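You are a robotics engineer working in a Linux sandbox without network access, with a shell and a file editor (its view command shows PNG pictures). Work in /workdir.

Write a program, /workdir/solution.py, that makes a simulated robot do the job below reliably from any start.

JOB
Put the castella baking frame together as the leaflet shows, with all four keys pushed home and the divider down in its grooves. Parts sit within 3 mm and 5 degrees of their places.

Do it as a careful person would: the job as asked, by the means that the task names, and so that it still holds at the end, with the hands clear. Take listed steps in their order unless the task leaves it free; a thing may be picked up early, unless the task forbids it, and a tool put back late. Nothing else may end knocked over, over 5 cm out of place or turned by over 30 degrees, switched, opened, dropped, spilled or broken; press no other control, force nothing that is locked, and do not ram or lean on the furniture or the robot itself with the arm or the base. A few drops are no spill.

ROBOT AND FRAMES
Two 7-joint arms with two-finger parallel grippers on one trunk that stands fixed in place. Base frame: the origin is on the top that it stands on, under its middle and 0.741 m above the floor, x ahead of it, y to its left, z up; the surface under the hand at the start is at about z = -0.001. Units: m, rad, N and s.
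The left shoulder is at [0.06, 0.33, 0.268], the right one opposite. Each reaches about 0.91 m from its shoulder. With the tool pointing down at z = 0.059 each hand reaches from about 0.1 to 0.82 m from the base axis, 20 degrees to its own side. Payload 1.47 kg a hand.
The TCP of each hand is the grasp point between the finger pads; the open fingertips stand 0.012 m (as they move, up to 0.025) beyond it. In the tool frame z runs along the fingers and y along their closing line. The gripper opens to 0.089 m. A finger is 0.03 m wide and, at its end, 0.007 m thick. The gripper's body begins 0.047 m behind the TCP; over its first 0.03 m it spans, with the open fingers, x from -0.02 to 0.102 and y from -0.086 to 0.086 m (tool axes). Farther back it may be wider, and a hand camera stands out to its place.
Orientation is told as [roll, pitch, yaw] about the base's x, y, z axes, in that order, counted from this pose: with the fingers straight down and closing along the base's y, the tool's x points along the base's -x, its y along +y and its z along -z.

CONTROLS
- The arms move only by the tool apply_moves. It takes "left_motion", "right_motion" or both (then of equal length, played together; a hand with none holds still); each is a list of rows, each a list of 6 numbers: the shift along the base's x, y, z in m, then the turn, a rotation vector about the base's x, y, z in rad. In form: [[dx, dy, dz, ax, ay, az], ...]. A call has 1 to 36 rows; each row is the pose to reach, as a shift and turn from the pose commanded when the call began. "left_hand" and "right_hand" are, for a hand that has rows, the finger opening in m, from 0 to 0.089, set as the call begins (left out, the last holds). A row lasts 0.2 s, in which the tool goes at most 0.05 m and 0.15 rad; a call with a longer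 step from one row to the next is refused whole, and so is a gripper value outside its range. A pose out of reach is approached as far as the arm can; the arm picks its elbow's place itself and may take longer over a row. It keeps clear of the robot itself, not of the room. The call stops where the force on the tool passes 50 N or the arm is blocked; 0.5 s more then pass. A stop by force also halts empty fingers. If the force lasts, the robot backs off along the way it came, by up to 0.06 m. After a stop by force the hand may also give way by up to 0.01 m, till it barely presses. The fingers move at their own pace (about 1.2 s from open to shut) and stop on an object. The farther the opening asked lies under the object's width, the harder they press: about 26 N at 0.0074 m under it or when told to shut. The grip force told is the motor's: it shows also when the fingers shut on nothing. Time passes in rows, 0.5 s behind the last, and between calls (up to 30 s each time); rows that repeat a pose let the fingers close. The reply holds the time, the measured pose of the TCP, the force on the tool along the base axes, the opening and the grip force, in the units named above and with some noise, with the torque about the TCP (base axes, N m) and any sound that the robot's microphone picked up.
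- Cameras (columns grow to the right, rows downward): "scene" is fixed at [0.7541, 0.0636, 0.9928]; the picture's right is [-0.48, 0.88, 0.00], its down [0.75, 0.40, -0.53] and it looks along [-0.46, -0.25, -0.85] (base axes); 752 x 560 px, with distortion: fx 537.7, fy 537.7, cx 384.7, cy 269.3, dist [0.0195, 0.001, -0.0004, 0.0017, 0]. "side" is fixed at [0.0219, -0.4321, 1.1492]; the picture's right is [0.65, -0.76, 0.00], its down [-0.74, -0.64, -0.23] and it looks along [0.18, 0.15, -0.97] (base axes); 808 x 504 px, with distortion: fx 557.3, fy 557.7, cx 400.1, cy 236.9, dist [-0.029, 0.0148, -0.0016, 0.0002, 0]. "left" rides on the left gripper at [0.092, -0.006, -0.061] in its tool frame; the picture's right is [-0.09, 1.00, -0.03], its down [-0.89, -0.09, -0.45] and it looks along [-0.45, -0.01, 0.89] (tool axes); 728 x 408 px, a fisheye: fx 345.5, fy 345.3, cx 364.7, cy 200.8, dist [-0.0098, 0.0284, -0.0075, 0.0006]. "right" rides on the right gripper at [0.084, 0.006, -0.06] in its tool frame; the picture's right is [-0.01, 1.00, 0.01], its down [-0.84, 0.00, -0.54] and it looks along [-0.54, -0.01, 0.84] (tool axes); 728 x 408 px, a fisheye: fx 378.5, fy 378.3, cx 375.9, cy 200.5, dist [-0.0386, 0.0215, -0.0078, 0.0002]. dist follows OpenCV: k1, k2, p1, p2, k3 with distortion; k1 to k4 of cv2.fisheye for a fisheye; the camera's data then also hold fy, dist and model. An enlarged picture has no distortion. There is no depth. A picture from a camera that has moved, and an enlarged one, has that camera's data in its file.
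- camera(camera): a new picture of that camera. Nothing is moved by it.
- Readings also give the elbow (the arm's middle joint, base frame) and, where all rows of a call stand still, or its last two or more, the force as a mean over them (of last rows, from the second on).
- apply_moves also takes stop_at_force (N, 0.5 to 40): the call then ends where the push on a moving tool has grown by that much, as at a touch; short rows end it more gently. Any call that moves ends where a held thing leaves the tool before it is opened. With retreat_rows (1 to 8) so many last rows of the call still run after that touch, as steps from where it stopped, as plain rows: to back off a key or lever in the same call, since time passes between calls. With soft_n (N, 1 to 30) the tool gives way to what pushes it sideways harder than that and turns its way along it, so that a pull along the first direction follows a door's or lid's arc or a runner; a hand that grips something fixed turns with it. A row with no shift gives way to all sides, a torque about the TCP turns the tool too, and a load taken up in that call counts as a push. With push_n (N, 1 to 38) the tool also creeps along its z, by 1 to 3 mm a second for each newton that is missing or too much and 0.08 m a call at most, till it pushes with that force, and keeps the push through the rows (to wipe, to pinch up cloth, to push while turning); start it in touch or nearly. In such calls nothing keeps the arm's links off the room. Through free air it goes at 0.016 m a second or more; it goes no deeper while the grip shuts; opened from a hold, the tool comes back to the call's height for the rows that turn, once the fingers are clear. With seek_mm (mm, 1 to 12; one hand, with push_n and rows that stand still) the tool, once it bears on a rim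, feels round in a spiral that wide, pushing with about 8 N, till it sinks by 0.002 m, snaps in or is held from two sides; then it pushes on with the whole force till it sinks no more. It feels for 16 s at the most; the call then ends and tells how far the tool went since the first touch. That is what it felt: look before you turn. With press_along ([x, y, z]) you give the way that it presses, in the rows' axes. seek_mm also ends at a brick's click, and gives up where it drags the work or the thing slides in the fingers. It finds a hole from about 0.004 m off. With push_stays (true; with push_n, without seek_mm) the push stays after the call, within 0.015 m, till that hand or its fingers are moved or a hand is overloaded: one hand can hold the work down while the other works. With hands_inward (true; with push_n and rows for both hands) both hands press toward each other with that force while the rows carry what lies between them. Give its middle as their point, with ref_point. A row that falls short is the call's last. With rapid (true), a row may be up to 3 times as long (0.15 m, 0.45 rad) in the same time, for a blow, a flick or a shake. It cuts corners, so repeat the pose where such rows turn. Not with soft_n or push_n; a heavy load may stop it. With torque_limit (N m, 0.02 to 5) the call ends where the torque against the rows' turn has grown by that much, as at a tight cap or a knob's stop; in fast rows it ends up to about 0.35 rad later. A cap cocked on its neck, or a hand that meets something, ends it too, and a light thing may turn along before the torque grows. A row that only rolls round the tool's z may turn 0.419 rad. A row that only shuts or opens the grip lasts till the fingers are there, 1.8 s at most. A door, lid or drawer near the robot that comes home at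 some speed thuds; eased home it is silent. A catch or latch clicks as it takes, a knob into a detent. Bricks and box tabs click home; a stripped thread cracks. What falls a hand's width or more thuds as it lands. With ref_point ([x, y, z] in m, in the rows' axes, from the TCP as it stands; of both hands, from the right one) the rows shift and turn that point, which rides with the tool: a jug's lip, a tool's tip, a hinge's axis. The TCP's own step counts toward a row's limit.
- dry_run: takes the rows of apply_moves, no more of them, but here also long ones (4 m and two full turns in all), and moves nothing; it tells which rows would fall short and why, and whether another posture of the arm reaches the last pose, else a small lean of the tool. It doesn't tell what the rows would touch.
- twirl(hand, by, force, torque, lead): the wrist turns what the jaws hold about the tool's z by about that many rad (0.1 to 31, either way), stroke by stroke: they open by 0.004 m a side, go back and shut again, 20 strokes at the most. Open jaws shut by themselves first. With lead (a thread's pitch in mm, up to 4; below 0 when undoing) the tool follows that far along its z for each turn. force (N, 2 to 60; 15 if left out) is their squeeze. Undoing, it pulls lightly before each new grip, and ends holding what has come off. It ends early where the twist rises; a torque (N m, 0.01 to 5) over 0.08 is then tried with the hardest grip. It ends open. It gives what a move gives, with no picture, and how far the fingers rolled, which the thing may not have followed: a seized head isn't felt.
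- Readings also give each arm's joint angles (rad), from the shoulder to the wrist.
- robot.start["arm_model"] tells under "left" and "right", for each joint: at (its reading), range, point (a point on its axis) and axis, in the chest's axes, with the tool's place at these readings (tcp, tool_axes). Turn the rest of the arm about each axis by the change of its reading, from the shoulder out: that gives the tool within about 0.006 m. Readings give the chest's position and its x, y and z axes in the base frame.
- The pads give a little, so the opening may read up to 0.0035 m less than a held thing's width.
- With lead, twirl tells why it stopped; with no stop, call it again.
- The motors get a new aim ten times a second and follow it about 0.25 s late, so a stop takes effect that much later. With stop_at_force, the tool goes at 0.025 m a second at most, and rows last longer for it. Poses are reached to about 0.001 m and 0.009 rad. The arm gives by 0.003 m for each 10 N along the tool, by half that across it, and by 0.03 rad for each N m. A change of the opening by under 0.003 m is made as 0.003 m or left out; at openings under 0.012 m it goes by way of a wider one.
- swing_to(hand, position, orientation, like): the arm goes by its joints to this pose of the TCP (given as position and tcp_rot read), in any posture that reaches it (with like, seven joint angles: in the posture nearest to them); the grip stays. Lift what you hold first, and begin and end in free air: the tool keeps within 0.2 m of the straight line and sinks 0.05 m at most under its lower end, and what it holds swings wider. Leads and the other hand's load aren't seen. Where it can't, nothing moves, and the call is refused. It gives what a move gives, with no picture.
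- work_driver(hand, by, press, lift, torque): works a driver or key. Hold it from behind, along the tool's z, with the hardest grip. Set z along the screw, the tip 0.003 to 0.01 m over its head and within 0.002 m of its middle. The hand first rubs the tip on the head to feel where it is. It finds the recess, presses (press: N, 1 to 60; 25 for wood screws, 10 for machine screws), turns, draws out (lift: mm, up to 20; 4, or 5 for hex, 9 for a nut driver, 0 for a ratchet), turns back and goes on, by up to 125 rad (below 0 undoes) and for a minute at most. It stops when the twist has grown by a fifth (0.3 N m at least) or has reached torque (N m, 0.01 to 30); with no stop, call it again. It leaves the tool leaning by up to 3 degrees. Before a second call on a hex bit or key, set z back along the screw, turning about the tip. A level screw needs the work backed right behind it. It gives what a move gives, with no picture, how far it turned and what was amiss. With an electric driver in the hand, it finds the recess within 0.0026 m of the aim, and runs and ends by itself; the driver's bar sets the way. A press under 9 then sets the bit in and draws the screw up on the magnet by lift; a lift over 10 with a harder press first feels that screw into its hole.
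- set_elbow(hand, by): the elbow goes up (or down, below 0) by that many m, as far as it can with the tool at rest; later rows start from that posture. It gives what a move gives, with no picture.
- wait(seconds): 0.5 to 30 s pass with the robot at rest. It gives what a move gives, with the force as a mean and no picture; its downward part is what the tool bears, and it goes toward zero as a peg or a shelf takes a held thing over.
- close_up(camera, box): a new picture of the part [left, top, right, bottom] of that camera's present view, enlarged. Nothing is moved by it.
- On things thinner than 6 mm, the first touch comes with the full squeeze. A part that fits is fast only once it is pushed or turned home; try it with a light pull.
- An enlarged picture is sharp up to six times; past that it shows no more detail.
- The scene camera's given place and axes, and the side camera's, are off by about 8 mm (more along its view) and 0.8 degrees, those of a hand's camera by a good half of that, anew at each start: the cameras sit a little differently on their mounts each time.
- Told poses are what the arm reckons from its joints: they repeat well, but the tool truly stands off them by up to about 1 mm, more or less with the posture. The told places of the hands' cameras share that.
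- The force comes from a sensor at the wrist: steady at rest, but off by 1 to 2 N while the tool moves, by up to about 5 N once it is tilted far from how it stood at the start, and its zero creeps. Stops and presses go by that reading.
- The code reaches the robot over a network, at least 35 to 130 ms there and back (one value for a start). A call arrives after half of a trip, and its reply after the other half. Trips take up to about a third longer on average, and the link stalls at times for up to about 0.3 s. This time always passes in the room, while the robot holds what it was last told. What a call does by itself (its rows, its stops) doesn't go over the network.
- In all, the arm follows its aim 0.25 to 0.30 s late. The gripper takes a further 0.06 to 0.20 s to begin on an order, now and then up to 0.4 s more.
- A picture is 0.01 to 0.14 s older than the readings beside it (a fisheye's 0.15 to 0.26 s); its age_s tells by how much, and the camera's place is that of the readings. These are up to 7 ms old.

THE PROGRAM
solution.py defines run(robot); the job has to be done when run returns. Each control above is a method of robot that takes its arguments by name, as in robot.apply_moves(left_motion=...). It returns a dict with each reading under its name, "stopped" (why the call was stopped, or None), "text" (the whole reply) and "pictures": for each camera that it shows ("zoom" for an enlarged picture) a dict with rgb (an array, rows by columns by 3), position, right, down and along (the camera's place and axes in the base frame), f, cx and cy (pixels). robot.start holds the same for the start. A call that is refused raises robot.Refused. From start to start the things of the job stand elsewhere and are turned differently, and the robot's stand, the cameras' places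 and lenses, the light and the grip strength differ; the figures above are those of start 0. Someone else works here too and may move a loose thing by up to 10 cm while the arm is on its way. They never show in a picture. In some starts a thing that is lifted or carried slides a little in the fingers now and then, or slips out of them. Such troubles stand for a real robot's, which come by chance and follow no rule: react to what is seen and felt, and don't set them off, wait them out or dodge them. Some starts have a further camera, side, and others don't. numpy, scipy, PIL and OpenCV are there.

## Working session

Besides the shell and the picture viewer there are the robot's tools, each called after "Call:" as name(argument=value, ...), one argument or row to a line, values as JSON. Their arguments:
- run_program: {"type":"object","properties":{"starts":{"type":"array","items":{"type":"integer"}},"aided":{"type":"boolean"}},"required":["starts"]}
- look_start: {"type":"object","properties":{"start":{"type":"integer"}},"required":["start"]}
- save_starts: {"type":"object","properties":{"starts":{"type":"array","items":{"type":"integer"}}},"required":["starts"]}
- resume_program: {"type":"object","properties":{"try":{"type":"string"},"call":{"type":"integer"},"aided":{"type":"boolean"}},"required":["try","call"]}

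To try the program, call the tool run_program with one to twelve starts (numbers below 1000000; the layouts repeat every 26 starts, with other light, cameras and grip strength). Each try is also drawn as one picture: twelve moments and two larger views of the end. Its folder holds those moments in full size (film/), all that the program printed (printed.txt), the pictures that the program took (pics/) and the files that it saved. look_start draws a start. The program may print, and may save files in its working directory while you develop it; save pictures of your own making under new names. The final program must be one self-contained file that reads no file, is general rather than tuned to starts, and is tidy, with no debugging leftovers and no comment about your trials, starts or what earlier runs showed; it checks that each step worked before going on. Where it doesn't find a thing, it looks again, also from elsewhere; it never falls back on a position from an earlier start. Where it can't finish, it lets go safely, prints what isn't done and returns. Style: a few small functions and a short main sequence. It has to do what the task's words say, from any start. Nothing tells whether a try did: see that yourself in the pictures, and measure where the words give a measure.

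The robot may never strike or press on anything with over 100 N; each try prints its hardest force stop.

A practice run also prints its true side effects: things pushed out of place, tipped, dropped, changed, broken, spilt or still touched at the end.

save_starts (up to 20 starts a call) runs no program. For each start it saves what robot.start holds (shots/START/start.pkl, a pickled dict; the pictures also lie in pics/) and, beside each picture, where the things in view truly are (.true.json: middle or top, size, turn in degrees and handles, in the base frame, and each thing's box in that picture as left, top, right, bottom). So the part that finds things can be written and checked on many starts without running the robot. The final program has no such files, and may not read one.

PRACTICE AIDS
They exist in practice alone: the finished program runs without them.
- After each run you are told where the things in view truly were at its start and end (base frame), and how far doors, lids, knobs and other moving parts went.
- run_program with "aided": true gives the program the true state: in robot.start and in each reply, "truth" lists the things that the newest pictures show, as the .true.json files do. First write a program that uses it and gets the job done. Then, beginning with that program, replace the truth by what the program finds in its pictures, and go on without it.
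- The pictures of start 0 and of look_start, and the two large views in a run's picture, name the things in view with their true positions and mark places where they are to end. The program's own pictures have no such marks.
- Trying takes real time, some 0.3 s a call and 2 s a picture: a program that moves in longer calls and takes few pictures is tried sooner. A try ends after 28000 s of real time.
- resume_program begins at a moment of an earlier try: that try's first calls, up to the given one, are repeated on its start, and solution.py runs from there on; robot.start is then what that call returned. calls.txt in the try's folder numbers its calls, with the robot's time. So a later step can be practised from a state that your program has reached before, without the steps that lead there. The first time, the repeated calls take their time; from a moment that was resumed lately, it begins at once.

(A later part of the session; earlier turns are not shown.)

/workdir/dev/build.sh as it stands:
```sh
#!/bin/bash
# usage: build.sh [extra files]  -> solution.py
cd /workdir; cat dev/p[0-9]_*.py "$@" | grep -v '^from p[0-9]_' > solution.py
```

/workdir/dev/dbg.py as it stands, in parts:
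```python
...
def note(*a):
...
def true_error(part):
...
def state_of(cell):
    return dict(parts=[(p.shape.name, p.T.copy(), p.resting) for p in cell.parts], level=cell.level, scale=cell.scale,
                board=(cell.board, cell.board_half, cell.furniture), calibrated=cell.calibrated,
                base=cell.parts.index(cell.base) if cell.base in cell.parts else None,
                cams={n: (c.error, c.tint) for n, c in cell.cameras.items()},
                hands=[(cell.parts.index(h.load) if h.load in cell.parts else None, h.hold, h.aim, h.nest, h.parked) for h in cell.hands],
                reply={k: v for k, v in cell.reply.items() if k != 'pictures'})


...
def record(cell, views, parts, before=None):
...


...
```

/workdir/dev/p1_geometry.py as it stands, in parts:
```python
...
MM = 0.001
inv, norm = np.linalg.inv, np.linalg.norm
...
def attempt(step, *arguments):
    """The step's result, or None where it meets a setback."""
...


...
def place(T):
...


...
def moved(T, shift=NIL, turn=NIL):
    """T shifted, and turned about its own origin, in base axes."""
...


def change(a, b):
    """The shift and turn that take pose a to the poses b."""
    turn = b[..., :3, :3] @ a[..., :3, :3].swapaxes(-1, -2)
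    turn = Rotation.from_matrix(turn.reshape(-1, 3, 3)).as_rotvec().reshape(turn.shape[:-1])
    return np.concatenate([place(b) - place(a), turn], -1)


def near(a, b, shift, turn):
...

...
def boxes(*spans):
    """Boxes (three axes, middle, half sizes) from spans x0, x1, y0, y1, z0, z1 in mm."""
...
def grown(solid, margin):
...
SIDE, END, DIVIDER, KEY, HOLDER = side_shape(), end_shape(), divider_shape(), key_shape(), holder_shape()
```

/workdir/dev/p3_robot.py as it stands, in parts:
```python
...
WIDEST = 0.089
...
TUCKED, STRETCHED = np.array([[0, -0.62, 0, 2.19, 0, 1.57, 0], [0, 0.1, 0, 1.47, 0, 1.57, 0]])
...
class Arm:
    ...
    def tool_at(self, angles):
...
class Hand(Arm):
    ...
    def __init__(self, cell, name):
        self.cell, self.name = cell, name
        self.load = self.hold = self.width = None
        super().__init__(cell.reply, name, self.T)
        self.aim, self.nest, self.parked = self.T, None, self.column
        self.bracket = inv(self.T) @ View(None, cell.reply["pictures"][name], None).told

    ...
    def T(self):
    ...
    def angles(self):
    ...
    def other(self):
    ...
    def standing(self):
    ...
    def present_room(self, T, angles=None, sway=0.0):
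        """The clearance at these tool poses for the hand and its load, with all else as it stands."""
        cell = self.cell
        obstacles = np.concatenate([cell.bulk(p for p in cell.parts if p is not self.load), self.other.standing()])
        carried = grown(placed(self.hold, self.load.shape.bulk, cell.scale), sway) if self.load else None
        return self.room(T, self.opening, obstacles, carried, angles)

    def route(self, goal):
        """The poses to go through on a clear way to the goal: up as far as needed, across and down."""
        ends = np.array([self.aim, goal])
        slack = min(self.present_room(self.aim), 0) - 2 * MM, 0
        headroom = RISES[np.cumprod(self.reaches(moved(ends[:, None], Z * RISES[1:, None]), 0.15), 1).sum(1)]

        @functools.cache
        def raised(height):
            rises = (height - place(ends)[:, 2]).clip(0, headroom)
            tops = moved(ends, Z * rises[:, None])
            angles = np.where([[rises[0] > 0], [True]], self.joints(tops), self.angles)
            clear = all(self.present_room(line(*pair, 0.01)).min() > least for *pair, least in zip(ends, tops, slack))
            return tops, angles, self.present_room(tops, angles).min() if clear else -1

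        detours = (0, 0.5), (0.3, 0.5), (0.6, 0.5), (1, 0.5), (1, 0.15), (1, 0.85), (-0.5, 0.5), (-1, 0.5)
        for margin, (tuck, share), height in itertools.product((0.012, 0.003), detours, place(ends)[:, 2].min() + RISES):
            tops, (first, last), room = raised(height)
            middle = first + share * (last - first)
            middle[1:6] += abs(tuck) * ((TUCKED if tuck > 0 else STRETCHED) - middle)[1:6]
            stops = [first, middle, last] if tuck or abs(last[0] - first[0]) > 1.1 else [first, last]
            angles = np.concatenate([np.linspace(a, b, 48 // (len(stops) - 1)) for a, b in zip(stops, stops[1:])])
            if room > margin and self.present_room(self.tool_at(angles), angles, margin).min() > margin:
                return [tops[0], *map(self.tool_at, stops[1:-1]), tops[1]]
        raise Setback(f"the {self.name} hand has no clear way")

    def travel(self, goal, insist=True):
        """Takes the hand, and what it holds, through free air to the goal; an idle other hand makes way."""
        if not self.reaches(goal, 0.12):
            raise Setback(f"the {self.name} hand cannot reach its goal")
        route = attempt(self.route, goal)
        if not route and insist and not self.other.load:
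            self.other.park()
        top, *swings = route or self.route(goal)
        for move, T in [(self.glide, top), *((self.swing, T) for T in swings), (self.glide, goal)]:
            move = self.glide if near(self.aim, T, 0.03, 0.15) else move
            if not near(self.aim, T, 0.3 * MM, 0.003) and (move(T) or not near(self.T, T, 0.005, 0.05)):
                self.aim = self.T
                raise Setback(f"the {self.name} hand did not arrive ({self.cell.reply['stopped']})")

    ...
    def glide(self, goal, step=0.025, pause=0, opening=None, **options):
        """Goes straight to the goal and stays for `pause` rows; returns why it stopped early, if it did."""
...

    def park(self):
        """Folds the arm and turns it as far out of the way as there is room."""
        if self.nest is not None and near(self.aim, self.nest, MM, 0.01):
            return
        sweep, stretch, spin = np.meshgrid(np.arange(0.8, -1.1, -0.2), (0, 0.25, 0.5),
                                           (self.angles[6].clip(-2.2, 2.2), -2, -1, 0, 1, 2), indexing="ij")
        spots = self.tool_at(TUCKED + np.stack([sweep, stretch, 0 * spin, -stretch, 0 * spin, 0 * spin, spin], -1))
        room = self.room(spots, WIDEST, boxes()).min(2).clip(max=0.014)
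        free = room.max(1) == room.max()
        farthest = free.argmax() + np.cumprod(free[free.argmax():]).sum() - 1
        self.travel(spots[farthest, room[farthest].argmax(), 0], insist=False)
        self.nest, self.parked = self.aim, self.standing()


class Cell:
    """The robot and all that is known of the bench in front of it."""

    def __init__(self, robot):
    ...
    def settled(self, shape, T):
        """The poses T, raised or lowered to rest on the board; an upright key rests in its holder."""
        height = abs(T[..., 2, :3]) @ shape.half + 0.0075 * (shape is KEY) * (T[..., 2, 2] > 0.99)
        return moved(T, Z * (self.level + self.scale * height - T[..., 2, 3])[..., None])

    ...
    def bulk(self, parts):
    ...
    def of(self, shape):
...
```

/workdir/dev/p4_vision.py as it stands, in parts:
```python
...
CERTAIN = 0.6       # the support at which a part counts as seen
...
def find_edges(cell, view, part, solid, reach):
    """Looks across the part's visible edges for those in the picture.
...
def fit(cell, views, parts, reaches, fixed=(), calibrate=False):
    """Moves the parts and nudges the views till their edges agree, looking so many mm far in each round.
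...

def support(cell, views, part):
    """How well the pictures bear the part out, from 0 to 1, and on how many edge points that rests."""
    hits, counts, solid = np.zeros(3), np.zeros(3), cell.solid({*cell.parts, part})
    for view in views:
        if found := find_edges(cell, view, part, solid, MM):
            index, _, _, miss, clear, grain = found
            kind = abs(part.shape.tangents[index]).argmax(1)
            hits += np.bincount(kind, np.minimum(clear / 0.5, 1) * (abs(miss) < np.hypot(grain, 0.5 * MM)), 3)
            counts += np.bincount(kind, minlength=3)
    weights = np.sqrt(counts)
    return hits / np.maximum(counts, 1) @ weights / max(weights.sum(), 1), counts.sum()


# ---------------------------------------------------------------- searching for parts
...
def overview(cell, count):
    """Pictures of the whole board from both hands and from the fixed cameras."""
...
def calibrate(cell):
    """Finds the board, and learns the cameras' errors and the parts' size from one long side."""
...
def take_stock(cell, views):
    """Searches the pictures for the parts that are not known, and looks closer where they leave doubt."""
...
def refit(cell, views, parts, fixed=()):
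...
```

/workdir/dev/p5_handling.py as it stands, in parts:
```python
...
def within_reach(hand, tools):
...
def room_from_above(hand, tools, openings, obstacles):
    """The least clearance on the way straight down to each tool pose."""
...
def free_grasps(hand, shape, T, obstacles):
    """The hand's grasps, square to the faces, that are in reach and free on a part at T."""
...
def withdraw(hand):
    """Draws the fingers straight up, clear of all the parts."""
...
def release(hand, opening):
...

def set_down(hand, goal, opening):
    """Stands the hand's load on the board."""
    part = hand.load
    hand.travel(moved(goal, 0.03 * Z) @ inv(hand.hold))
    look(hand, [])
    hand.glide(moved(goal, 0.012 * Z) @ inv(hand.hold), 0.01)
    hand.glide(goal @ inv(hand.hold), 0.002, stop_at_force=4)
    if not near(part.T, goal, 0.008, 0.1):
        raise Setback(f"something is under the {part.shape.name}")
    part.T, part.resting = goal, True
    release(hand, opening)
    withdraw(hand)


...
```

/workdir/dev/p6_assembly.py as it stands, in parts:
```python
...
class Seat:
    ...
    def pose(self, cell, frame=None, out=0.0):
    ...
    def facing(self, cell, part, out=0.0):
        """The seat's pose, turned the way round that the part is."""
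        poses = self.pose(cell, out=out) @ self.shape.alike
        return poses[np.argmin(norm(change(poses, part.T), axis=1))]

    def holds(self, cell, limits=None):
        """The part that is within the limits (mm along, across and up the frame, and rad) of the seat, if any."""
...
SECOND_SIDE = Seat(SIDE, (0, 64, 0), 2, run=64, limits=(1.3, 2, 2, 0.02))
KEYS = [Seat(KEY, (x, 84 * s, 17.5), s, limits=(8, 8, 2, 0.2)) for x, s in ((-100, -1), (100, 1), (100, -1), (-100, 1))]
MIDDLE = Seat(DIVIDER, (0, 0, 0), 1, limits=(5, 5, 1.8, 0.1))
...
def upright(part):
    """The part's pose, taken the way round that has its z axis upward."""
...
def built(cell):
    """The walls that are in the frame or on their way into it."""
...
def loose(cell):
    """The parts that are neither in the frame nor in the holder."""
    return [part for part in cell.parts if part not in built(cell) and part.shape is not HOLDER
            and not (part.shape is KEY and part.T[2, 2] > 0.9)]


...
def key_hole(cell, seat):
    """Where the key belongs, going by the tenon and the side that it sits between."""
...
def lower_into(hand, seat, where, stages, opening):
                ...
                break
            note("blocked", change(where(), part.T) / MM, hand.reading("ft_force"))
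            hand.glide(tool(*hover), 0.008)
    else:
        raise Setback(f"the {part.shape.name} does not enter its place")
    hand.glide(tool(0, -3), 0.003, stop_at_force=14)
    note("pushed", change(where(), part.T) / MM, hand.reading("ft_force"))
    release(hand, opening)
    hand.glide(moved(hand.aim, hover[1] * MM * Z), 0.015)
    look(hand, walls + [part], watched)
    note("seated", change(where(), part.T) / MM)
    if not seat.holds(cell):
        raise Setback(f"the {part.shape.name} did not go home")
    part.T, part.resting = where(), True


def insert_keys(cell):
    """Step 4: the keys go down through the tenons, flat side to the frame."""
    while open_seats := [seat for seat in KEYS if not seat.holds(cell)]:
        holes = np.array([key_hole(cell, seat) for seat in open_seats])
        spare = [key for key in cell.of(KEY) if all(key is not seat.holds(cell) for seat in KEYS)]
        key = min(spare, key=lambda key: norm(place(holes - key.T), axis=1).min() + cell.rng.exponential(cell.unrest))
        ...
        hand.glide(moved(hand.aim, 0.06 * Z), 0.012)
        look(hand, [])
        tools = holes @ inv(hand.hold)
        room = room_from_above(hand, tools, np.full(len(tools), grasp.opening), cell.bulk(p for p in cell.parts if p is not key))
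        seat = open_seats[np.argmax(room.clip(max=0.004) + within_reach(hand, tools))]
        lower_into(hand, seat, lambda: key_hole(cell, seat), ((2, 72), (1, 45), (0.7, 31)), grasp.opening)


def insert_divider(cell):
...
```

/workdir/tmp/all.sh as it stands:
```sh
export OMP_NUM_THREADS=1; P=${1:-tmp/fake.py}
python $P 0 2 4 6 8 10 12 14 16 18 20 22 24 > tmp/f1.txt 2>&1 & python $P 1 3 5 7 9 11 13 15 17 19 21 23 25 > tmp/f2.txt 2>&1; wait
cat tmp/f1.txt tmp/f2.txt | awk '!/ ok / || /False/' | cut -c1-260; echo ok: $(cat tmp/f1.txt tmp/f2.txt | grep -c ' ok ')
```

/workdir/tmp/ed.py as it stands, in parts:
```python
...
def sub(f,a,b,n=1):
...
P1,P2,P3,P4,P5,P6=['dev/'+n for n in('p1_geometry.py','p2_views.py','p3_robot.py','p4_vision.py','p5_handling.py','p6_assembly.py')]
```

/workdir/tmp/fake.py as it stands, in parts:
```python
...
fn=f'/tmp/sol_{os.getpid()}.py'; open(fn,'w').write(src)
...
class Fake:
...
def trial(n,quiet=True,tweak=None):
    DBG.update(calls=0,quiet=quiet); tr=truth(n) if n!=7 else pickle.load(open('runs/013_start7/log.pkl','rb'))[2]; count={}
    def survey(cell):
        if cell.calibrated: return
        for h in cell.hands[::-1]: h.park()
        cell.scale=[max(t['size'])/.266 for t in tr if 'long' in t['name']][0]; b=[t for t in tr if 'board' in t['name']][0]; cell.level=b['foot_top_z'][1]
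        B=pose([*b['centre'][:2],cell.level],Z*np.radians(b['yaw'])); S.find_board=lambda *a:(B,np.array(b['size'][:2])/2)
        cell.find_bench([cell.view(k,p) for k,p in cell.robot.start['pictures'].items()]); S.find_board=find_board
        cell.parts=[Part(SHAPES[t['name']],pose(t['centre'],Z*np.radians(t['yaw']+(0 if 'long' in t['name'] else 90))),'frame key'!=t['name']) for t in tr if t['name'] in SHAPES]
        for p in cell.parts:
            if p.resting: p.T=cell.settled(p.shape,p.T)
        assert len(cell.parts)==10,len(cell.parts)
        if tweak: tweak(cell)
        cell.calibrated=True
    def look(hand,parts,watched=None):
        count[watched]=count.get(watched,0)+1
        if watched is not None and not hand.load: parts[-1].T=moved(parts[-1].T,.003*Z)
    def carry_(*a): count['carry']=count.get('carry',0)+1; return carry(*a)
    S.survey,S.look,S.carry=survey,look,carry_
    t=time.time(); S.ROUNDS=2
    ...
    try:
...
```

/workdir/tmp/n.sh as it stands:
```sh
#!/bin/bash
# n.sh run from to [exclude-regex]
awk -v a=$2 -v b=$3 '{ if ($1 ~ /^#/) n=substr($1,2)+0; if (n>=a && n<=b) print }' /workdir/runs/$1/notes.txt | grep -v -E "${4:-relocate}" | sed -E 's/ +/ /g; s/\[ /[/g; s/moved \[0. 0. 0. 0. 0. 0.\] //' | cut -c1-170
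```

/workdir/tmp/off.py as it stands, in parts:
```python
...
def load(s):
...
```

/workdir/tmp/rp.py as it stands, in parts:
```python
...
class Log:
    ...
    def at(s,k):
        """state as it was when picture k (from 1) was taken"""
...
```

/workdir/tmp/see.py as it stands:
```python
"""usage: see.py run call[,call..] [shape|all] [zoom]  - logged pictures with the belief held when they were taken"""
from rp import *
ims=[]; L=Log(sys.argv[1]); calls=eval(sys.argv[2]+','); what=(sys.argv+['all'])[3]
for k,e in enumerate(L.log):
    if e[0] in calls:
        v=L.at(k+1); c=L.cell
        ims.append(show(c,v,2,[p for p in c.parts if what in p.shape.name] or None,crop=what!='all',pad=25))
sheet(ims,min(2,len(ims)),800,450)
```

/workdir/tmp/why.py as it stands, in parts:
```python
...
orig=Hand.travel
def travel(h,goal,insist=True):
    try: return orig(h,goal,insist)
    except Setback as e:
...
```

```bash
cd /workdir && cat > tmp/e.py <<'EOF'
from ed import *
sub(P3,"0.0075 * (shape is KEY)","0.0067 * (shape is KEY)")
fn(P4,'support','''
def support(cell, views, part):
    """How well the pictures bear the part out, from 0 to 1, and on how many edge points that rests."""
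    hits, counts, solid = np.zeros(3), np.zeros(3), cell.solid({*cell.parts, part})
    for view in views:
        if found := find_edges(cell, view, part, solid, MM):
            index, _, _, miss, clear, grain = found
            kind, worth = abs(part.shape.tangents[index]).argmax(1), np.minimum(MM / grain, 1) ** 2
            hits += np.bincount(kind, worth * np.minimum(clear / 0.5, 1) * (abs(miss) < np.hypot(grain, 0.5 * MM)), 3)
            counts += np.bincount(kind, worth, 3)
    weights = np.sqrt(counts)
    return hits / np.maximum(counts, 1) @ weights / max(weights.sum(), 1), counts.sum()
''')
fn(P4,'survey','''
def survey(cell):
    """Finds out where every part is."""
    if not cell.calibrated:
        return calibrate(cell)
    views = overview(cell, 4)
    refit(cell, views, cell.parts)
    record(cell, views, cell.parts)
    cell.parts = [part for part in cell.parts if support(cell, views, part)[0] > CERTAIN + 0.08]
    take_stock(cell, views)
    keys = [key for key in cell.of(KEY) if key.T[2, 2] > 0.99]
    for key in keys:
        key.resting = False
        fit(cell, views, [key], (3, 2, 2, 1), views)
        key.T, key.resting = plumb(key.T), True
        note("    key", support(cell, views, key)[0], true_error(key))
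''')
sub(P1,'''def change(a, b):''','''def plumb(T):
    """T with its z axis set upright."""
    return pose(place(T), Z * np.arctan2(T[1, 0], T[0, 0]))


def change(a, b):''')
fn(P5,'set_down','''
def set_down(hand, goal, opening):
    """Stands the hand's load on the board."""
    part = hand.load
    hand.travel(moved(goal, 0.03 * Z) @ inv(hand.hold))
    look(hand, [])
    hand.glide(moved(goal, 0.02 * Z) @ inv(hand.hold), 0.01, pause=1)
    hand.glide(goal @ inv(hand.hold), 0.002, stop_at_force=5)
    note("set down", change(goal, part.T) / MM)
    part.T, part.resting = goal, True
    release(hand, opening)
    withdraw(hand)
''')
sub(P6,"(x, 84 * s, 17.5), s, limits=(8, 8, 2, 0.2)","(x, 84 * s, 16.3), s, limits=(8, 8, 2.2, 0.2)")
sub(P6,"poses = self.pose(cell, out=out) @ self.shape.alike","poses = self.pose(cell, out=out) @ (KEY.similar if self.shape is KEY else self.shape.alike)")
sub(P6,'''if part not in built(cell) and part.shape is not HOLDER
''','''if part not in (*built(cell), cell.base and MIDDLE.holds(cell)) and part.shape is not HOLDER
''')
sub(P6,'''    hand.glide(moved(hand.aim, hover[1] * MM * Z), 0.015)
''','''    hand.glide(moved(hand.aim, hover[1] * MM * Z), 0.015)
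    part.T = where()
''')
sub(P6,'''        look(hand, [])
        tools = holes @ inv(hand.hold)
        room = room_from_above(hand, tools, np.full(len(tools), grasp.opening), cell.bulk(p for p in cell.parts if p is not key))
        seat = open_seats[np.argmax(room.clip(max=0.004) + within_reach(hand, tools))]
''','''        look(hand, [])
        hand.hold = min(grasp.hold @ KEY.similar, key=lambda hold: norm(change(hold, hand.hold)))
        tools = holes @ inv(hand.hold)
        room = room_from_above(hand, tools, np.full(len(tools), grasp.opening), cell.bulk(p for p in cell.parts if p is not key))
        room = np.minimum(room, hand.present_room(moved(tools, 0.075 * Z)))
        seat = open_seats[np.argmax(room.clip(max=0.004) + within_reach(hand, tools))]
''')
sub(P6,"((2, 72), (1, 45), (0.7, 31))","((2, 75), (1, 46), (0.7, 32))")
EOF
python tmp/e.py; sed -i "s/tr=truth(n) if n!=7 else pickle.load(open('runs\/013_start7\/log.pkl','rb'))\[2\]/tr=truth(n) if n not in(6,7) else pickle.load(open(__import__('glob').glob(f'runs\/01[0-3]_start{n}\/log.pkl')[-1],'rb'))[2]/" tmp/fake.py; python tmp/fake.py 6 7 1; dev/build.sh dev/dbg.py
```

```text
6 Setback: the right hand has no clear way. calls 71 {'carry': 3, None: 12} cpu 7
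7 Setback: the key did not go home. calls 164 {'carry': 4, None: 24, True: 4} cpu 8
1 Setback: the key did not go home. calls 155 {'carry': 4, None: 24, True: 4} cpu 7
```

```bash
cd /workdir && sed -i '/parts\[-1\].T=moved(parts\[-1\].T,.003\*Z)/d' tmp/fake.py; python tmp/fake.py 7 1; python tmp/why.py 6
```

```text
7 ok calls 217 {'carry': 4, None: 29, True: 10} cpu 8
1 ok calls 203 {'carry': 4, None: 29, True: 10} cpu 7
the right hand has no clear way join slide_home take travel
right from [0.32 0.08 0.21] [ 0.46 -0.07 -0.89] [ 1.18 -0.   -0.    2.15 -0.59  0.95  1.59] room [29.28] board [-0.15 -0.06  0.21]
right to [0.4  0.02 0.13] [ 0.  0. -1.] [ 0.81  0.17  0.    2.12 -0.    0.85 -2.6 ] room [-14.73] board [-0.1  -0.13  0.13]
other [0.42 0.08 0.4 ] [ 0. -0. -1.] angles [ 1.18 -0.   -0.    2.15 -0.59  0.95  1.59]
   0.12 other [ 29.  22.  29.  30.  17.  -0. -19. -24. -24. -15. -17. -15.] 12
   0.2 other [ 29.  17.  27.  24.   9. -10. -24. -25. -25. -35. -51. -53.] 12
   0.37 other [-24. -33. -25. -28. -30. -32. -33. -36. -41. -48. -39. -44.] 11
```

```bash
cd /workdir && cat > tmp/e.py <<'EOF'
from ed import *
fn(P3,'Hand.park','''
    def park(self):
        """Folds the arm and turns it as far out of the way as there is room."""
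        sweep, stretch, spin = np.meshgrid(np.arange(0.8, -1.1, -0.2), (0, 0.25, 0.5),
                                           (self.angles[6].clip(-2.2, 2.2), -2, -1, 0, 1, 2), indexing="ij")
        spots = self.tool_at(TUCKED + np.stack([sweep, stretch, 0 * spin, -stretch, 0 * spin, 0 * spin, spin], -1))
        room = self.room(spots, WIDEST, boxes()).min(2).clip(max=0.014)
        free = room.max(1) > 0.005
        for k in free.argmax() + np.flatnonzero(np.cumprod(free[free.argmax():]))[::-1]:
            spot = spots[k, room[k].argmax(), 0]
            if near(self.aim, spot, 0.01, 0.1):
                break
            if attempt(self.route, spot):
                self.travel(spot)
                break
        self.parked = self.standing()
''')
sub(P3,"self.aim, self.nest, self.parked = self.T, None, self.column","self.aim, self.parked = self.T, self.column")
sub(P3,"def travel(self, goal, insist=True):","def travel(self, goal):")
sub(P3,"if not route and insist and not self.other.load:","if not route and not self.other.load:")
sub('dev/dbg.py',"h.aim, h.nest, h.parked) for","h.aim, None, h.parked) for")
EOF
python tmp/e.py; bash tmp/all.sh
```

```text
6 Setback: the left hand has no clear way. calls 194 {'carry': 4, None: 26, True: 6} cpu 7
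ok: 25
```

```bash
cd /workdir && python tmp/why.py 6
```

```text
6 Traceback (most recent call last):
  File "/workdir/tmp/fake.py", line 56, in trial
    with contextlib.redirect_stdout(out): S._run(Fake(n))
                                          ~~~~~~^^^^^^^^^
  File "/tmp/sol_4558.py", line 1681, in run
    survey(cell)
    ~~~~~~^^^^^^
  File "/workdir/tmp/fake.py", line 39, in survey
    for h in cell.hands[::-1]: h.park()
                               ~~~~~~^^
  File "/tmp/sol_4558.py", line 632, in park
    self.travel(spot)
    ~~~~~~~~~~~^^^^^^
  File "/workdir/tmp/why.py", line 4, in travel
    try: return orig(h,goal,insist)
                ~~~~^^^^^^^^^^^^^^^
TypeError: Hand.travel() takes 2 positional arguments but 3 were given
 calls 0 {} cpu 1
```

```bash
cd /workdir && sed -i 's/,insist=True//; s/,insist)/)/' tmp/why.py; python tmp/why.py 6
```

```text
the left hand has no clear way insert_keys lift take_up take travel
left from [0.5  0.03 0.18] [ 0.08 -0.29 -0.96] [0.53 0.11 0.   2.13 0.32 0.72 2.14] room [28.58] board [ 0.   -0.15  0.17]
left to [0.75 0.4  0.17] [ 0.08 -0.52 -0.85] [-0.28  0.98  0.    0.8   0.55  1.46 -1.79] room [2.55] board [0.34 0.14 0.17]
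other [ 0.22 -0.58  0.37] [ 0. -0. -1.] angles [0.53 0.11 0.   2.13 0.32 0.72 2.14]
   0.12 leaf [29. 30. 30. 30. 30. 30. 30. 27. 22. 17. 10.  3.] 14
   0.2 leaf [29. 29. 30. 30. 30. 30. 30. 27. 22. 17. 10.  2.] 14
   0.37 leaf [30. 26. 29. 30. 30. 30. 30. 27. 23. 18. 11.  3.] 14
```

```bash
cd /workdir && cat > tmp/e.py <<'EOF'
from ed import *
sub(P3,"return self.room(T, self.opening, obstacles, carried, angles)","return self.room(T, self.opening, grown(obstacles, sway), carried, angles)")
sub(P3,"for margin, (tuck, share), height in itertools.product((0.012, 0.003), detours,","for margin, (tuck, share), height in itertools.product((0.008, 0.0005), detours,")
sub(P3,"self.present_room(self.tool_at(angles), angles, margin).min() > margin","self.present_room(self.tool_at(angles), angles, 0.003 + margin / 2).min() > margin")
EOF
python tmp/e.py; bash tmp/all.sh; dev/build.sh dev/dbg.py
```

```text
ok: 26
```

Call:
run_program(
  starts=[6,19,2,14],
  aided=true,
)

```text
start 6: the program ran to its end; ended at 879 s after 505 calls; force stops 0; side effects: none; picture: runs/017_start6/film.png
truly, at the start (base frame, m): long frame side middle [0.474, 0.322, 0.04], turned -174.0 degrees; short frame end middle [0.55, 0.232, 0.04], turned 135.0 degrees; long frame side middle [0.144, 0.157, 0.04], turned -125.0 degrees; loaf divider middle [0.706, 0.264, 0.04], turned 15.0 degrees; frame key middle [0.752, 0.39, 0.055], turned -171.0 degrees; frame key middle [0.762, 0.33, 0.055], turned -171.0 degrees; short frame end middle [0.326, 0.129, 0.04], turned 125.0 degrees; frame key middle [0.772, 0.269, 0.055], turned -171.0 degrees; frame key middle [0.781, 0.209, 0.055], turned -176.0 degrees; leaflet middle [0.385, 0.448, 0.125], turned 15.0 degrees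; green prep board middle [0.458, 0.177, -0.001], turned 15.0 degrees
truly, at the end (base frame, m): long frame side middle [0.359, 0.147, 0.04], turned -166.0 degrees; short frame end middle [0.473, 0.107, 0.04], turned -166.0 degrees; long frame side middle [0.39, 0.02, 0.04], turned 14.0 degrees; loaf divider middle [0.375, 0.083, 0.04], turned -167.0 degrees; frame key middle [0.223, 0.08, 0.012], turned 43.0 degrees; frame key middle [0.493, 0.024, 0.057], turned -167.0 degrees; short frame end middle [0.277, 0.06, 0.04], turned -167.0 degrees; frame key middle [0.452, 0.191, 0.057], turned 13.0 degrees; frame key middle [0.257, 0.143, 0.057], turned 14.0 degrees; leaflet middle [0.385, 0.448, 0.125], turned 15.0 degrees
Setback: the key has been moved.
Setback: the left hand cannot reach its goal.
Setback: a key is not where it was.
Setback: the key cannot be passed from hand to hand.
Setback: the key cannot be passed from hand to hand.
Setback: the key cannot be passed from hand to hand.
Setback: the key cannot be passed from hand to hand.
Not in place: key.
calls 505 pictures 141 real 1341 cpu 118

start 19: the program ran to its end; ended at 540 s after 323 calls; force stops 0; side effects: none; picture: runs/017_start19/film.png
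truly, at the start (base frame, m): long frame side middle [0.448, 0.044, 0.042], turned 78.0 degrees; short frame end middle [0.4, -0.166, 0.042], turned 46.0 degrees; long frame side middle [0.414, 0.391, 0.042], turned 180.0 degrees; loaf divider middle [0.339, -0.214, 0.042], turned 82.0 degrees; frame key middle [0.431, -0.33, 0.056], turned 73.0 degrees; frame key middle [0.375, -0.313, 0.056], turned 73.0 degrees; short frame end middle [0.432, 0.247, 0.042], turned -26.0 degrees; frame key middle [0.318, -0.295, 0.056], turned 73.0 degrees; frame key middle [0.262, -0.278, 0.056], turned 73.0 degrees; green prep board middle [0.366, 0.059, 0.002], turned -98.0 degrees; key holder middle [0.35, -0.305, 0.031], turned 73.0 degrees; leaflet middle [0.643, 0.022, 0.129], turned -98.0 degrees
truly, at the end (base frame, m): long frame side middle [0.448, 0.044, 0.042], turned 78.0 degrees; short frame end middle [0.407, 0.153, 0.042], turned 78.0 degrees; long frame side middle [0.325, 0.072, 0.042], turned -102.0 degrees; loaf divider middle [0.387, 0.058, 0.042], turned -103.0 degrees; frame key middle [0.285, -0.019, 0.058], turned 77.0 degrees; frame key middle [0.488, 0.135, 0.058], turned -102.0 degrees; short frame end middle [0.365, -0.037, 0.042], turned 77.0 degrees; frame key middle [0.326, 0.17, 0.058], turned 77.0 degrees; frame key middle [0.446, -0.055, 0.058], turned -102.0 degrees
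The frame is together.
calls 323 pictures 77 real 879 cpu 55

start 2: the program ran to its end; ended at 661 s after 399 calls; force stops 0; side effects: none; picture: runs/017_start2/film.png
truly, at the start (base frame, m): long frame side middle [0.543, 0.03, 0.035], turned 55.0 degrees; short frame end middle [0.307, -0.012, 0.035], turned 7.0 degrees; long frame side middle [0.837, 0.026, 0.035], turned 98.0 degrees; loaf divider middle [0.261, -0.027, 0.035], turned 21.0 degrees; frame key middle [0.162, -0.148, 0.049], turned 8.0 degrees; frame key middle [0.172, -0.099, 0.049], turned 9.0 degrees; short frame end middle [0.718, 0.058, 0.035], turned -49.0 degrees; frame key middle [0.163, -0.043, 0.049], turned 9.0 degrees; frame key middle [0.174, 0.016, 0.048], turned -1.0 degrees; leaflet middle [0.568, -0.243, 0.123], turned -168.0 degrees; green prep board middle [0.508, 0.03, -0.004], turned -168.0 degrees; key holder middle [0.168, -0.074, 0.025], turned 9.0 degrees
truly, at the end (base frame, m): long frame side middle [0.353, -0.005, 0.035], turned -77.0 degrees; short frame end middle [0.392, 0.101, 0.035], turned -77.0 degrees; long frame side middle [0.472, 0.023, 0.035], turned 103.0 degrees; loaf divider middle [0.413, 0.009, 0.035], turned -77.0 degrees; frame key middle [0.47, 0.118, 0.051], turned -77.0 degrees; frame key middle [0.512, -0.064, 0.051], turned -77.0 degrees; short frame end middle [0.434, -0.083, 0.035], turned 103.0 degrees; frame key middle [0.314, 0.083, 0.051], turned 103.0 degrees; frame key middle [0.356, -0.101, 0.051], turned 103.0 degrees; open biscuit bag middle [0.427, -0.643, 0.112], turned -67.0 degrees; open biscuit bag middle [0.393, -0.78, 0.112], turned -75.0 degrees; bag sealer power button middle [0.628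, -0.639, 0.131], slid to -0.0 (shut 0.0, open 0.004); leaflet middle [0.568, -0.243, 0.123], turned -168.0 degrees
truly, parts that move: bag sealer power button slides from 0 (shut) to 4 (open) mm: -0 at the start, -0 to -0 on the way, -0 at the end
Setback: a key is not where it was.
Setback: a key is not where it was.
The frame is together.
calls 399 pictures 103 real 1067 cpu 75

start 14: the program ran to its end; ended at 552 s after 338 calls; force stops 0; side effects: none; picture: runs/017_start14/film.png
truly, at the start (base frame, m): long frame side middle [0.352, -0.207, 0.04], turned 169.0 degrees; short frame end middle [0.354, -0.313, 0.04], turned 89.0 degrees; long frame side middle [0.462, 0.185, 0.04], turned 2.0 degrees; loaf divider middle [0.33, -0.366, 0.04], turned -90.0 degrees; frame key middle [0.412, -0.478, 0.054], turned 93.0 degrees; frame key middle [0.353, -0.481, 0.054], turned 93.0 degrees; short frame end middle [0.355, -0.101, 0.04], turned -80.0 degrees; frame key middle [0.295, -0.484, 0.054], turned 93.0 degrees; frame key middle [0.237, -0.486, 0.054], turned 93.0 degrees; key holder middle [0.328, -0.482, 0.03], turned 93.0 degrees; green prep board middle [0.336, -0.128, 0.0], turned -97.0 degrees; leaflet middle [0.613, -0.162, 0.127], turned -97.0 degrees
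truly, at the end (base frame, m): long frame side middle [0.386, 0.067, 0.04], turned 173.0 degrees; short frame end middle [0.282, 0.016, 0.04], turned 173.0 degrees; long frame side middle [0.371, -0.057, 0.04], turned -7.0 degrees; loaf divider middle [0.378, 0.005, 0.04], turned 173.0 degrees; frame key middle [0.484, 0.075, 0.056], turned -7.0 degrees; frame key middle [0.273, -0.066, 0.056], turned 173.0 degrees; short frame end middle [0.473, -0.007, 0.04], turned 173.0 degrees; frame key middle [0.292, 0.097, 0.056], turned -7.0 degrees; frame key middle [0.464, -0.088, 0.056], turned 173.0 degrees; key holder middle [0.327, -0.482, 0.03], turned 93.0 degrees
The frame is together.
calls 338 pictures 79 real 897 cpu 56
```

```bash
cd /workdir && cat > tmp/sb.sh <<'EOF'
#!/bin/bash
# sb.sh run [lines before] : context of each setback
grep -v -E "relocate (long|short|key holder|div)" /workdir/runs/$1/notes.txt | grep -v "^Setback" | grep -B${2:-5} SETBACK | sed -E 's/ +/ /g; s/\[ /[/g; s/moved \[0. 0. 0. 0. 0. 0.\] //' | cut -c1-150
EOF
chmod +x tmp/sb.sh; tmp/sb.sh 017_start2 7; echo; tmp/sb.sh 017_start6 9 | head -42
```

```text
#194 long side moved [1.4 -2. 0. 0. 0. -6.2] sup 0.94/124 err [0.6 -1.7 -0.8 -0.3 0. ]
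#194 short end moved [-0.1 -2. 0. 0. 0. 3.7] sup 0.80/95 err [0.7 -1.4 -0.8 0. 0. ]
#194 short end moved [0. -1.3 0. 0. 0. 4.8] sup 0.88/146 err [0.5 -1.8 -0.8 -0.3 0. ]
#194 lift key left 1.94 0.0312 [0. 0. 0.05] [0. 0. -1.]
#197 relocate key [0.17 0.13 0.2 0.2 ]
#197 look left 1 pic 41 view [0. 0. 0. 0. 0. 0.]
#197 key moved [-10. 11.5 0. 0. 0. 226.3] sup 0.34/87 err [1.8 71.3 -1.1 1.4 0. ]
#197 SETBACK insert_keys lift take_up take look
--
#265 short end moved [-0.2 -0.1 0. 0. 0. -0.2] sup 0.85/212 err [0.2 0.8 -0.8 -0.3 0. ]
#265 key moved [0.9 -0.1 -1. -4.3 -23.4 16.8] sup 0.80/126 err [0.4 0.2 -2.5 0.5 0. ]
#265 seated [1.04 0.06 -1. -4.27 -23.4 17. ]
#265 lift key left 1.97 0.0312 [0. 0. 0.05] [0. 0. -1.]
#268 relocate key [0.2 0.18 -0.18 0.14]
#268 look left 1 pic 64 view [0. 0. 0. 0. 0. 0.]
#268 key moved [2.2 0.1 0. 0. 0. -2.4] sup 0.21/60 err [2.8 105.2 -1.2 4.1 2. ]
#268 SETBACK insert_keys lift take_up take look

#249 long side moved [-0.3 -0.1 0. 0. 0. -1.5] sup 0.91/144 err [-1.2 1.1 -0.3 -0.4 0. ]
#249 short end moved [0.3 0.2 0. 0. 0. -0.8] sup 0.83/192 err [-0.3 0.3 -0.3 -0.3 0. ]
#249 short end moved [-0.7 -0.3 0. 0. 0. -0.9] sup 0.86/115 err [-1.9 0.8 -0.3 -0.7 0. ]
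#249 key moved [0.3 -0.1 -0.1 8.8 10.6 4.1] sup 0.80/140 err [-1.1 1.5 -0.9 0. 0. ]
#249 seated [0.08 -0.16 -0.09 8.78 10.54 5.85]
#249 lift key left 2.44 0.0322 [-0.01 0. 0.05] [0.3 0. -0.96]
#254 relocate key [0.31 0.29 0.72 0.33]
#254 look left 1 pic 57 view [0. 0. 0. 0. 0. 0.]
#254 key moved [6. -24.6 0. 0. 0. -64.7] sup 0.93/59 err [-0.4 1. -0.5 1.2 0. ]
#254 SETBACK insert_keys lift take_up take
--
#309 key moved [-2.6 4.7 5.7 135.3 33.7 22.5] sup 0.79/100 err [-2.5 3.2 7. 180.6 8. ]
#316 relocate key [0.34 0.61 0.38]
#316 look left 2 pic 77 view [0.02 -0.09 -0.25 -0.36 -0.37 0.22]
#316 long side moved [0.7 0.4 0. 0. 0. 2.1] sup 0.89/146 err [-0.8 1.1 -0.3 -0.4 0. ]
#316 long side moved [0.5 -0.2 0. 0. 0. 2.8] sup 0.91/239 err [-1. 0.8 -0.3 -0.3 0. ]
#316 short end moved [1.7 1.1 0. 0. 0. 7.6] sup 0.89/125 err [-0.3 1.1 -0.3 -0.1 0. ]
#316 short end moved [0.2 1.4 0. 0. 0. 2.5] sup 0.83/126 err [-1.2 1.4 -0.3 -0.1 0. ]
#316 key moved [-2.3 1.4 -1.1 -47.3 -2.3 -3135.6] sup 0.80/163 err [-0.9 0.3 0.2 -1. 2. ]
#316 aim True [-5.12 26.39 1.25 53.99 -2.57 3137.59]
#316 SETBACK insert_keys lower_into travel
--
#396 divider moved [-0.5 -0.2 -1. -2.9 8.6 3. ] sup 0.71/181 err [-0.8 1. -1.3 0.4 0. ]
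#396 aim True [0.37 0.02 1.02 2.92 -8.59 -3. ]
#400 pushed [0.21 -0.13 -0.19 -2.09 -1.37 -2.35] [-0.9 -0.3 5.7]
#404 look left 2 pic 101 view [-0.81 -0.18 0.19 0.24 -0.35 0.61]
#404 long side moved [0. -0.1 0. 0. 0. -0.1] sup 0.88/258 err [-1.1 0.5 -0.3 -0.4 0. ]
#404 long side moved [0.1 0.3 0. 0. 0. -0.7] sup 0.82/244 err [-0.4 1. -0.3 -0.4 0. ]
#404 short end moved [-0.1 -0.2 0. 0. 0. 1.7] sup 0.92/233 err [-1.3 -0.1 -0.3 0.5 0. ]
#404 short end moved [0.3 -0. 0. 0. 0. 0.5] sup 0.91/153 err [-0.9 0.9 -0.3 -0.5 0. ]
#404 divider moved [-0. -0.5 0. -5.3 9.8 -4.5] sup 0.77/220 err [-1.3 0.6 -0.3 0.2 0. ]
#404 SETBACK insert_divider lower_into look
--
#429 divider sup 0.80/347 err [-1. 0.8 -0.6 0.5 0. ]
#429 key sup 0.20/159 err [72.4 -102.7 43.8 155. 90. ]
#429 key sup 0.77/263 err [-0.8 -0.2 -1.3 1.5 0. ]
#429 key sup 0.79/225 err [0. -0.5 -1.1 1.7 0. ]
#429 key sup 0.84/215 err [-0. -0. -0.8 -0.5 0. ]
#429 found key [0.22 0.08 0.01] [0. -1. 0.] 0.764
#429 key 0.746 [-1. 0.1 -1.6 2.4 0. ]
#429 key 0.775 [0.1 -0.7 -1. 1.3 0. ]
#429 key 0.825 [0.1 -0.2 -0.6 -0.5 0. ]
```

```bash
cd /workdir && tmp/n.sh 017_start2 0 60 'site|moved|look|relocate' | grep found;  tmp/n.sh 017_start2 198 225 'site|relocate|long|short' ; echo; tmp/n.sh 017_start6 0 60 'site' | grep found; tmp/n.sh 017_start6 300 404 'site|long|short|look' 
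```

```text
#29 found long side [0.84 0.03 0.03] [0. 0. 1.] 0.877
#29 found key holder [0.17 -0.07 0.02] [0. 0. 1.] 0.849
#29 found short end [0.31 -0.01 0.03] [0. 0. 1.] 0.923
#29 found short end [0.72 0.06 0.03] [0. 0. 1.] 0.917
#29 found divider [0.26 -0.03 0.03] [0. 0. 1.] 0.841
#29 found key [0.16 -0.15 0.05] [0. 0. 1.] 0.808
#29 found key [0.17 -0.1 0.05] [0. 0. 1.] 0.773
#29 found key [0.18 0.02 0.05] [0. 0. 1.] 0.665
#29 found key [0.16 -0.04 0.05] [0. 0. 1.] 0.798
#219 look left 10 pic 51 view [0.05 0.02 0.06 0.01 -0.29 0.39]
#219 key holder sup 0.86/340 err None
#219 divider sup 0.83/568 err [0.3 0.5 -0.8 0.2 0. ]
#219 key sup 0.78/234 err [-0.4 -0. -1.1 3.3 2. ]
#219 key sup 0.86/259 err [0.1 0.2 -1.1 184.5 0. ]
#219 key sup 0.24/291 err [-2. 54.7 -1.1 3. 0. ]
#219 key sup 0.89/273 err [-0.3 0.2 -1.1 182.9 0. ]
#219 found key [0.16 -0.04 0.05] [0. 0. 1.] 0.878
#219 key 0.765 [0. -0.2 -0.8 3.4 2. ]
#219 key 0.839 [0. -0.1 -1.2 184.5 0. ]
#219 key 0.873 [-0.4 0.1 -1.3 183. 0. ]
#219 key 0.88 [-0.4 0.1 -1.2 3.3 0. ]
#219 lift key right 1.95 0.0312 [0. 0. 0.05] [0. 0. -1.]
#223 look right 1 pic 52 view [0. 0. 0. 0. 0. 0.]
#223 key moved [-0. 0.2 0. 0. 0. -26.5] sup 0.91/59 err [-0.5 0.4 -1.3 181.5 0. ]

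#30 found long side [0.47 0.32 0.04] [0. 0. 1.] 0.72
#30 found key holder [0.77 0.3 0.03] [0. -0.01 1. ] 0.72
#30 found short end [0.32 0.13 0.04] [0. 0. 1.] 0.892
#30 found short end [0.55 0.23 0.04] [0. 0. 1.] 0.899
#30 found divider [0.7 0.26 0.04] [0. 0. 1.] 0.811
#30 found key [0.78 0.21 0.06] [0. 0. 1.] 0.77
#30 found key [0.76 0.33 0.06] [0. 0. 1.] 0.777
#30 found key [0.77 0.27 0.06] [0. 0. 1.] 0.754
#40 found key [0.75 0.39 0.06] [0. 0. 1.] 0.718
#300 relocate key [0.88 0.74 0.9 0.24]
#300 key moved [-0. -0.5 0.4 10.9 4.4 27.3] sup 0.93/145 err [-1.3 0.3 -0.4 2.2 0. ]
#300 seated [-0.01 -0.44 0.35 10.9 4.43 29.51]
#300 lift key left 4.84 0.0484 [-0.01 0.01 0.05] [0.52 -0.15 -0.84]
#304 relocate key [0.19 0.17 0.68 0.11]
#304 key moved [4.5 -2.5 0. 0. 0. -5.5] sup 0.77/81 err [-1.6 -0.9 -0.7 178.5 0. ]
#307 grip key 0.0154 0.0142 [1.6 -1.5 3. ]
#309 relocate key [0.46 0.37 0.55]
#309 key moved [-2.6 4.7 5.7 135.3 33.7 22.5] sup 0.79/100 err [-2.5 3.2 7. 180.6 8. ]
#316 relocate key [0.34 0.61 0.38]
#316 key moved [-2.3 1.4 -1.1 -47.3 -2.3 -3135.6] sup 0.80/163 err [-0.9 0.3 0.2 -1. 2. ]
#316 aim True [-5.12 26.39 1.25 53.99 -2.57 3137.59]
#316 SETBACK insert_keys lower_into travel
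Setback: the left hand cannot reach its goal.
#320 relocate key [0.79 0.56 0.43]
#320 key moved [0.1 0.9 -1.3 6.3 1.9 0.3] sup 0.87/88 err [-1.1 1.5 -0.2 -0. 2. ]
#322 set down [-0.22 -0.37 -0.46 -2.47 -0.27 0.32]
#348 relocate key holder [0.47 0.87 0.44]
#348 relocate divider [0.84 0.85 0.37]
#348 relocate key [0.82 0.78 0.78 0.3 ]
#348 relocate key [0.71 0.66 0.66 -0.01]
#348 relocate key [0.83 0.78 0.83 0. ]
#348 relocate key [-0.01 -0.02 0.04 -0.18]
#348 key holder sup 0.90/499 err None
#348 divider sup 0.83/620 err [-0.9 0.5 -0.3 -0. 0. ]
#348 key sup 0.87/215 err [-0.7 0.5 -1.1 -1.7 0. ]
#348 key sup 0.74/199 err [-0.3 0.2 -0.8 -0.7 0. ]
#348 key sup 0.84/277 err [-0.3 -0.5 -1.2 0.7 0. ]
#348 key sup 0.26/249 err [11.1 34.3 42.8 148.5 90. ]
#348 found key [0.3 -0.02 0.05] [0. 0. 1.] 0.775
#348 key 0.792 [-1.3 0.4 -1.2 -1.6 0. ]
#348 key 0.746 [-0.5 0.2 -1.3 -0.6 0. ]
#348 key 0.808 [-0.5 -0.9 -1.1 0.4 0. ]
#348 key 0.811 [-1.2 0.5 -1.3 -1.3 0. ]
#348 lift key right 1.99 0.0322 [0. 0. 0.05] [0. 0. -1.]
#355 grip key 0.0144 0.0142 [-0.1 -0.3 0. ]
#357 relocate key [0.82 0.78 0.78]
#357 key moved [1. -1.8 -1.7 4.7 3.9 7.3] sup 0.93/78 err [1.1 -2.7 -2.5 0.2 1. ]
#363 relocate key [0.77 0.42 0.65]
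#363 key moved [-1. -0.8 1.4 2.5 1.2 8.5] sup 0.84/203 err [-0.3 -0. 0.4 0.3 0. ]
#363 aim True [1.58 0.93 -1.42 -2.54 -1.2 -8.53]
#367 pushed [0.64 0.87 1.12 5.4 -2.25 3.6 ] [-1.8 -1.3 6.6]
#371 relocate key [0.78 0.7 0.62 0.36]
#371 key moved [0.9 0.1 0.1 3.9 4. -7.6] sup 0.82/110 err [-0.8 -0.1 -0.7 0.1 0. ]
#371 seated [0.12 0.33 0.06 3.87 4.04 -7.64]
#371 lift divider left 1.24 0.0281 [0. 0. 0.03] [0. 0. -1.]
#375 relocate divider [0.78 0.55 0.82]
#375 divider moved [-0.2 -0.4 0. 0. 0. 1.7] sup 0.85/119 err [-1.1 0.1 -0.3 0.1 0. ]
#378 grip divider 0.0099 0.0101 [-0.2 -0.3 -0.2]
#385 relocate divider [0.64 0.56 0.12]
#385 divider moved [0.3 0.1 0.9 6.2 -10.7 -4.2] sup 0.68/186 err [-0.6 0.5 0.7 0.2 0. ]
#385 aim True [-0.66 0.92 -0.88 -6.15 10.74 5.82]
#388 blocked [-0.03 -0.67 72.03 2.86 2.88 4.61] [-0.7 -0.4 0.7]
#396 relocate divider [0.66 0.51 0.25]
#396 divider moved [-0.5 -0.2 -1. -2.9 8.6 3. ] sup 0.71/181 err [-0.8 1. -1.3 0.4 0. ]
#396 aim True [0.37 0.02 1.02 2.92 -8.59 -3. ]
#400 pushed [0.21 -0.13 -0.19 -2.09 -1.37 -2.35] [-0.9 -0.3 5.7]
#404 relocate divider [0.75 0.27 0.32]
#404 divider moved [-0. -0.5 0. -5.3 9.8 -4.5] sup 0.77/220 err [-1.3 0.6 -0.3 0.2 0. ]
Setback: a key is not where it was.
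```

```bash
cd /workdir && python tmp/see.py 017_start2 197,268; cat > tmp/k2.py <<'EOF'
from rp import *
L=Log('017_start6')
v=L.at(len(L.log)); c=L.cell
key=min(c.of(KEY),key=lambda k:k.T[2,2]); print(key.T)
holes=np.array([key_hole(c,s) for s in KEYS if not s.holds(c)]); print(place(holes))
others=c.bulk(p for p in c.parts if p is not key)
for h in c.hands:
    print(h.name,len(free_grasps(h,KEY,key.T,others).cost),len(free_grasps(h,KEY,holes[0],others).cost))
EOF
python tmp/k2.py
```

```text
[[-0.83  0.    0.56  0.22]
 [-0.56 -0.   -0.83  0.08]
 [ 0.   -1.    0.    0.01]
 [ 0.    0.    0.    1.  ]]
[[ 0.3  -0.02  0.06]]
left 6 117
right 0 156
```

View /workdir/tmp/a.jpg

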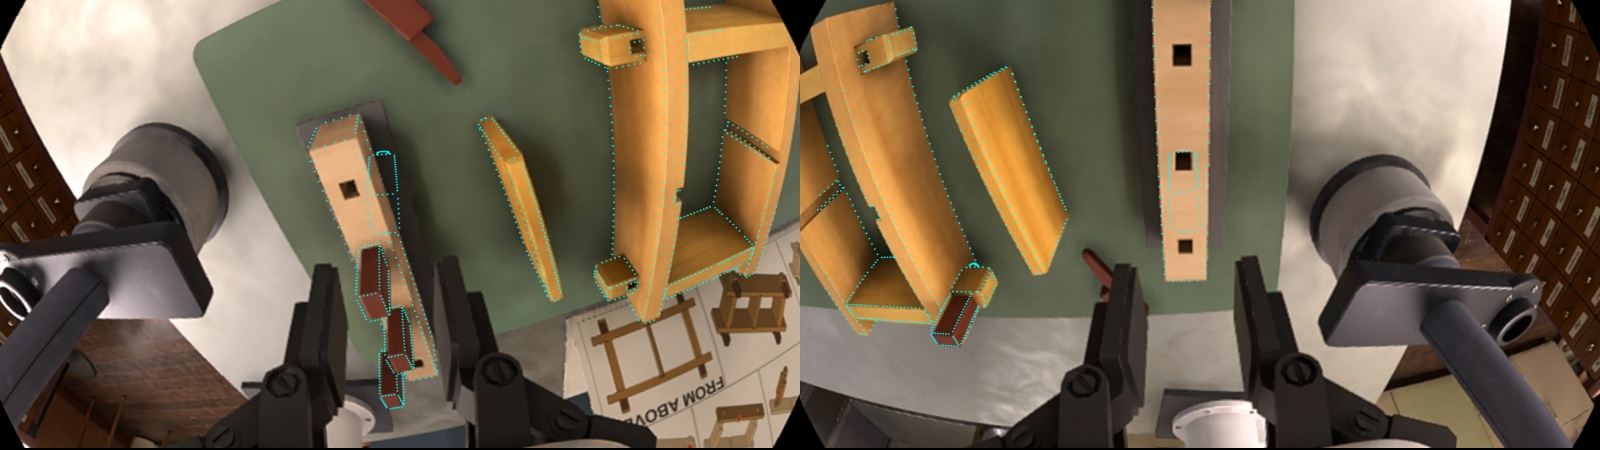

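```bash
cd /workdir && cat > tmp/k3.py <<'EOF'
import pickle,sys
st,log=pickle.load(open('runs/017_start2/log.pkl','rb'))
for c,p,t,s in log:
    if 120<c<200: print(c,list(p),[(x['centre'],x['tilt']) for x in t if x['name']=='frame key' and x['centre'][1]>-0.01])
EOF
python tmp/k3.py; tmp/n.sh 017_start2 290 360 'site|long|short|look|relocate' | sed -n '/hand over/,/seated/p'; sed -n '195,197p' runs/017_start2/calls.txt | cut -c1-200
```

```text
122 ['left'] [([0.203, 0.088, 0.008], 90)]
124 ['left'] [([0.203, 0.088, 0.008], 90)]
130 ['right'] [([0.203, 0.088, 0.008], 90)]
145 ['right'] [([0.203, 0.088, 0.008], 90)]
151 ['left'] [([0.203, 0.088, 0.008], 90)]
158 ['left'] [([0.203, 0.088, 0.008], 90)]
168 ['right'] [([0.203, 0.088, 0.008], 90)]
170 ['right'] [([0.203, 0.088, 0.008], 90)]
177 ['left'] [([0.203, 0.088, 0.008], 90)]
194 ['left'] [([0.203, 0.088, 0.008], 90)]
197 ['left'] [([0.203, 0.088, 0.008], 90)]
199 ['left'] [([0.203, 0.088, 0.008], 90)]
#314 hand over [0.67 0.13 0.08] [0. 0. 0.05] [0. 0. -1.]
#314 lift key left 2.06 0.0387 [0. -0.02 0. ] [0. 1. 0.]
#320 key moved [-0.1 -1. 0. -0. 0. 2. ] sup 0.92/117 err [-0.3 -0.3 -0.2 32.9 90. ]
#323 grip key 0.0208 0.0207 [0.1 -0.1 -0.1]
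#327 key moved [-0.2 -2.9 -2.1 -4.2 -5.6 -3. ] sup 0.83/105 err [-0.4 -2.7 -0.7 -0.5 48. ]
#329 key moved [0.3 1.8 1.5 60.7 -9.6 4.8] sup 0.89/83 err [-0.1 -0.8 0.5 -0.2 48. ]
#332 grip key 0.0132 0.0132 [0.6 0. -0.3]
#337 key moved [-1.7 4.3 -2.8 -2.5 -17.9 -19.3] sup 0.97/84 err [-1.8 2.9 -2.4 -1.3 48. ]
#344 key moved [0.2 0.7 -1.3 -3.7 -3.2 -2.8] sup 0.85/178 err [-0. 0. -0.3 0.2 0. ]
#344 aim True [0.59 -1.18 1.31 3.72 3.25 2.87]
#348 pushed [0.8 -0.14 1.14 -3.71 -3.26 3.29] [-2.5 -1.1 8.6]
#352 key moved [1.5 0. -0.5 7.7 -7.6 -17.5] sup 0.83/95 err [0.5 1. -2. -1.4 0. ]
#352 seated [0.44 -0. -0.5 7.76 -7.54 -23.64]
195 333.1 s apply_moves
196 338.8 s swing_to
197 338.8 s camera
```

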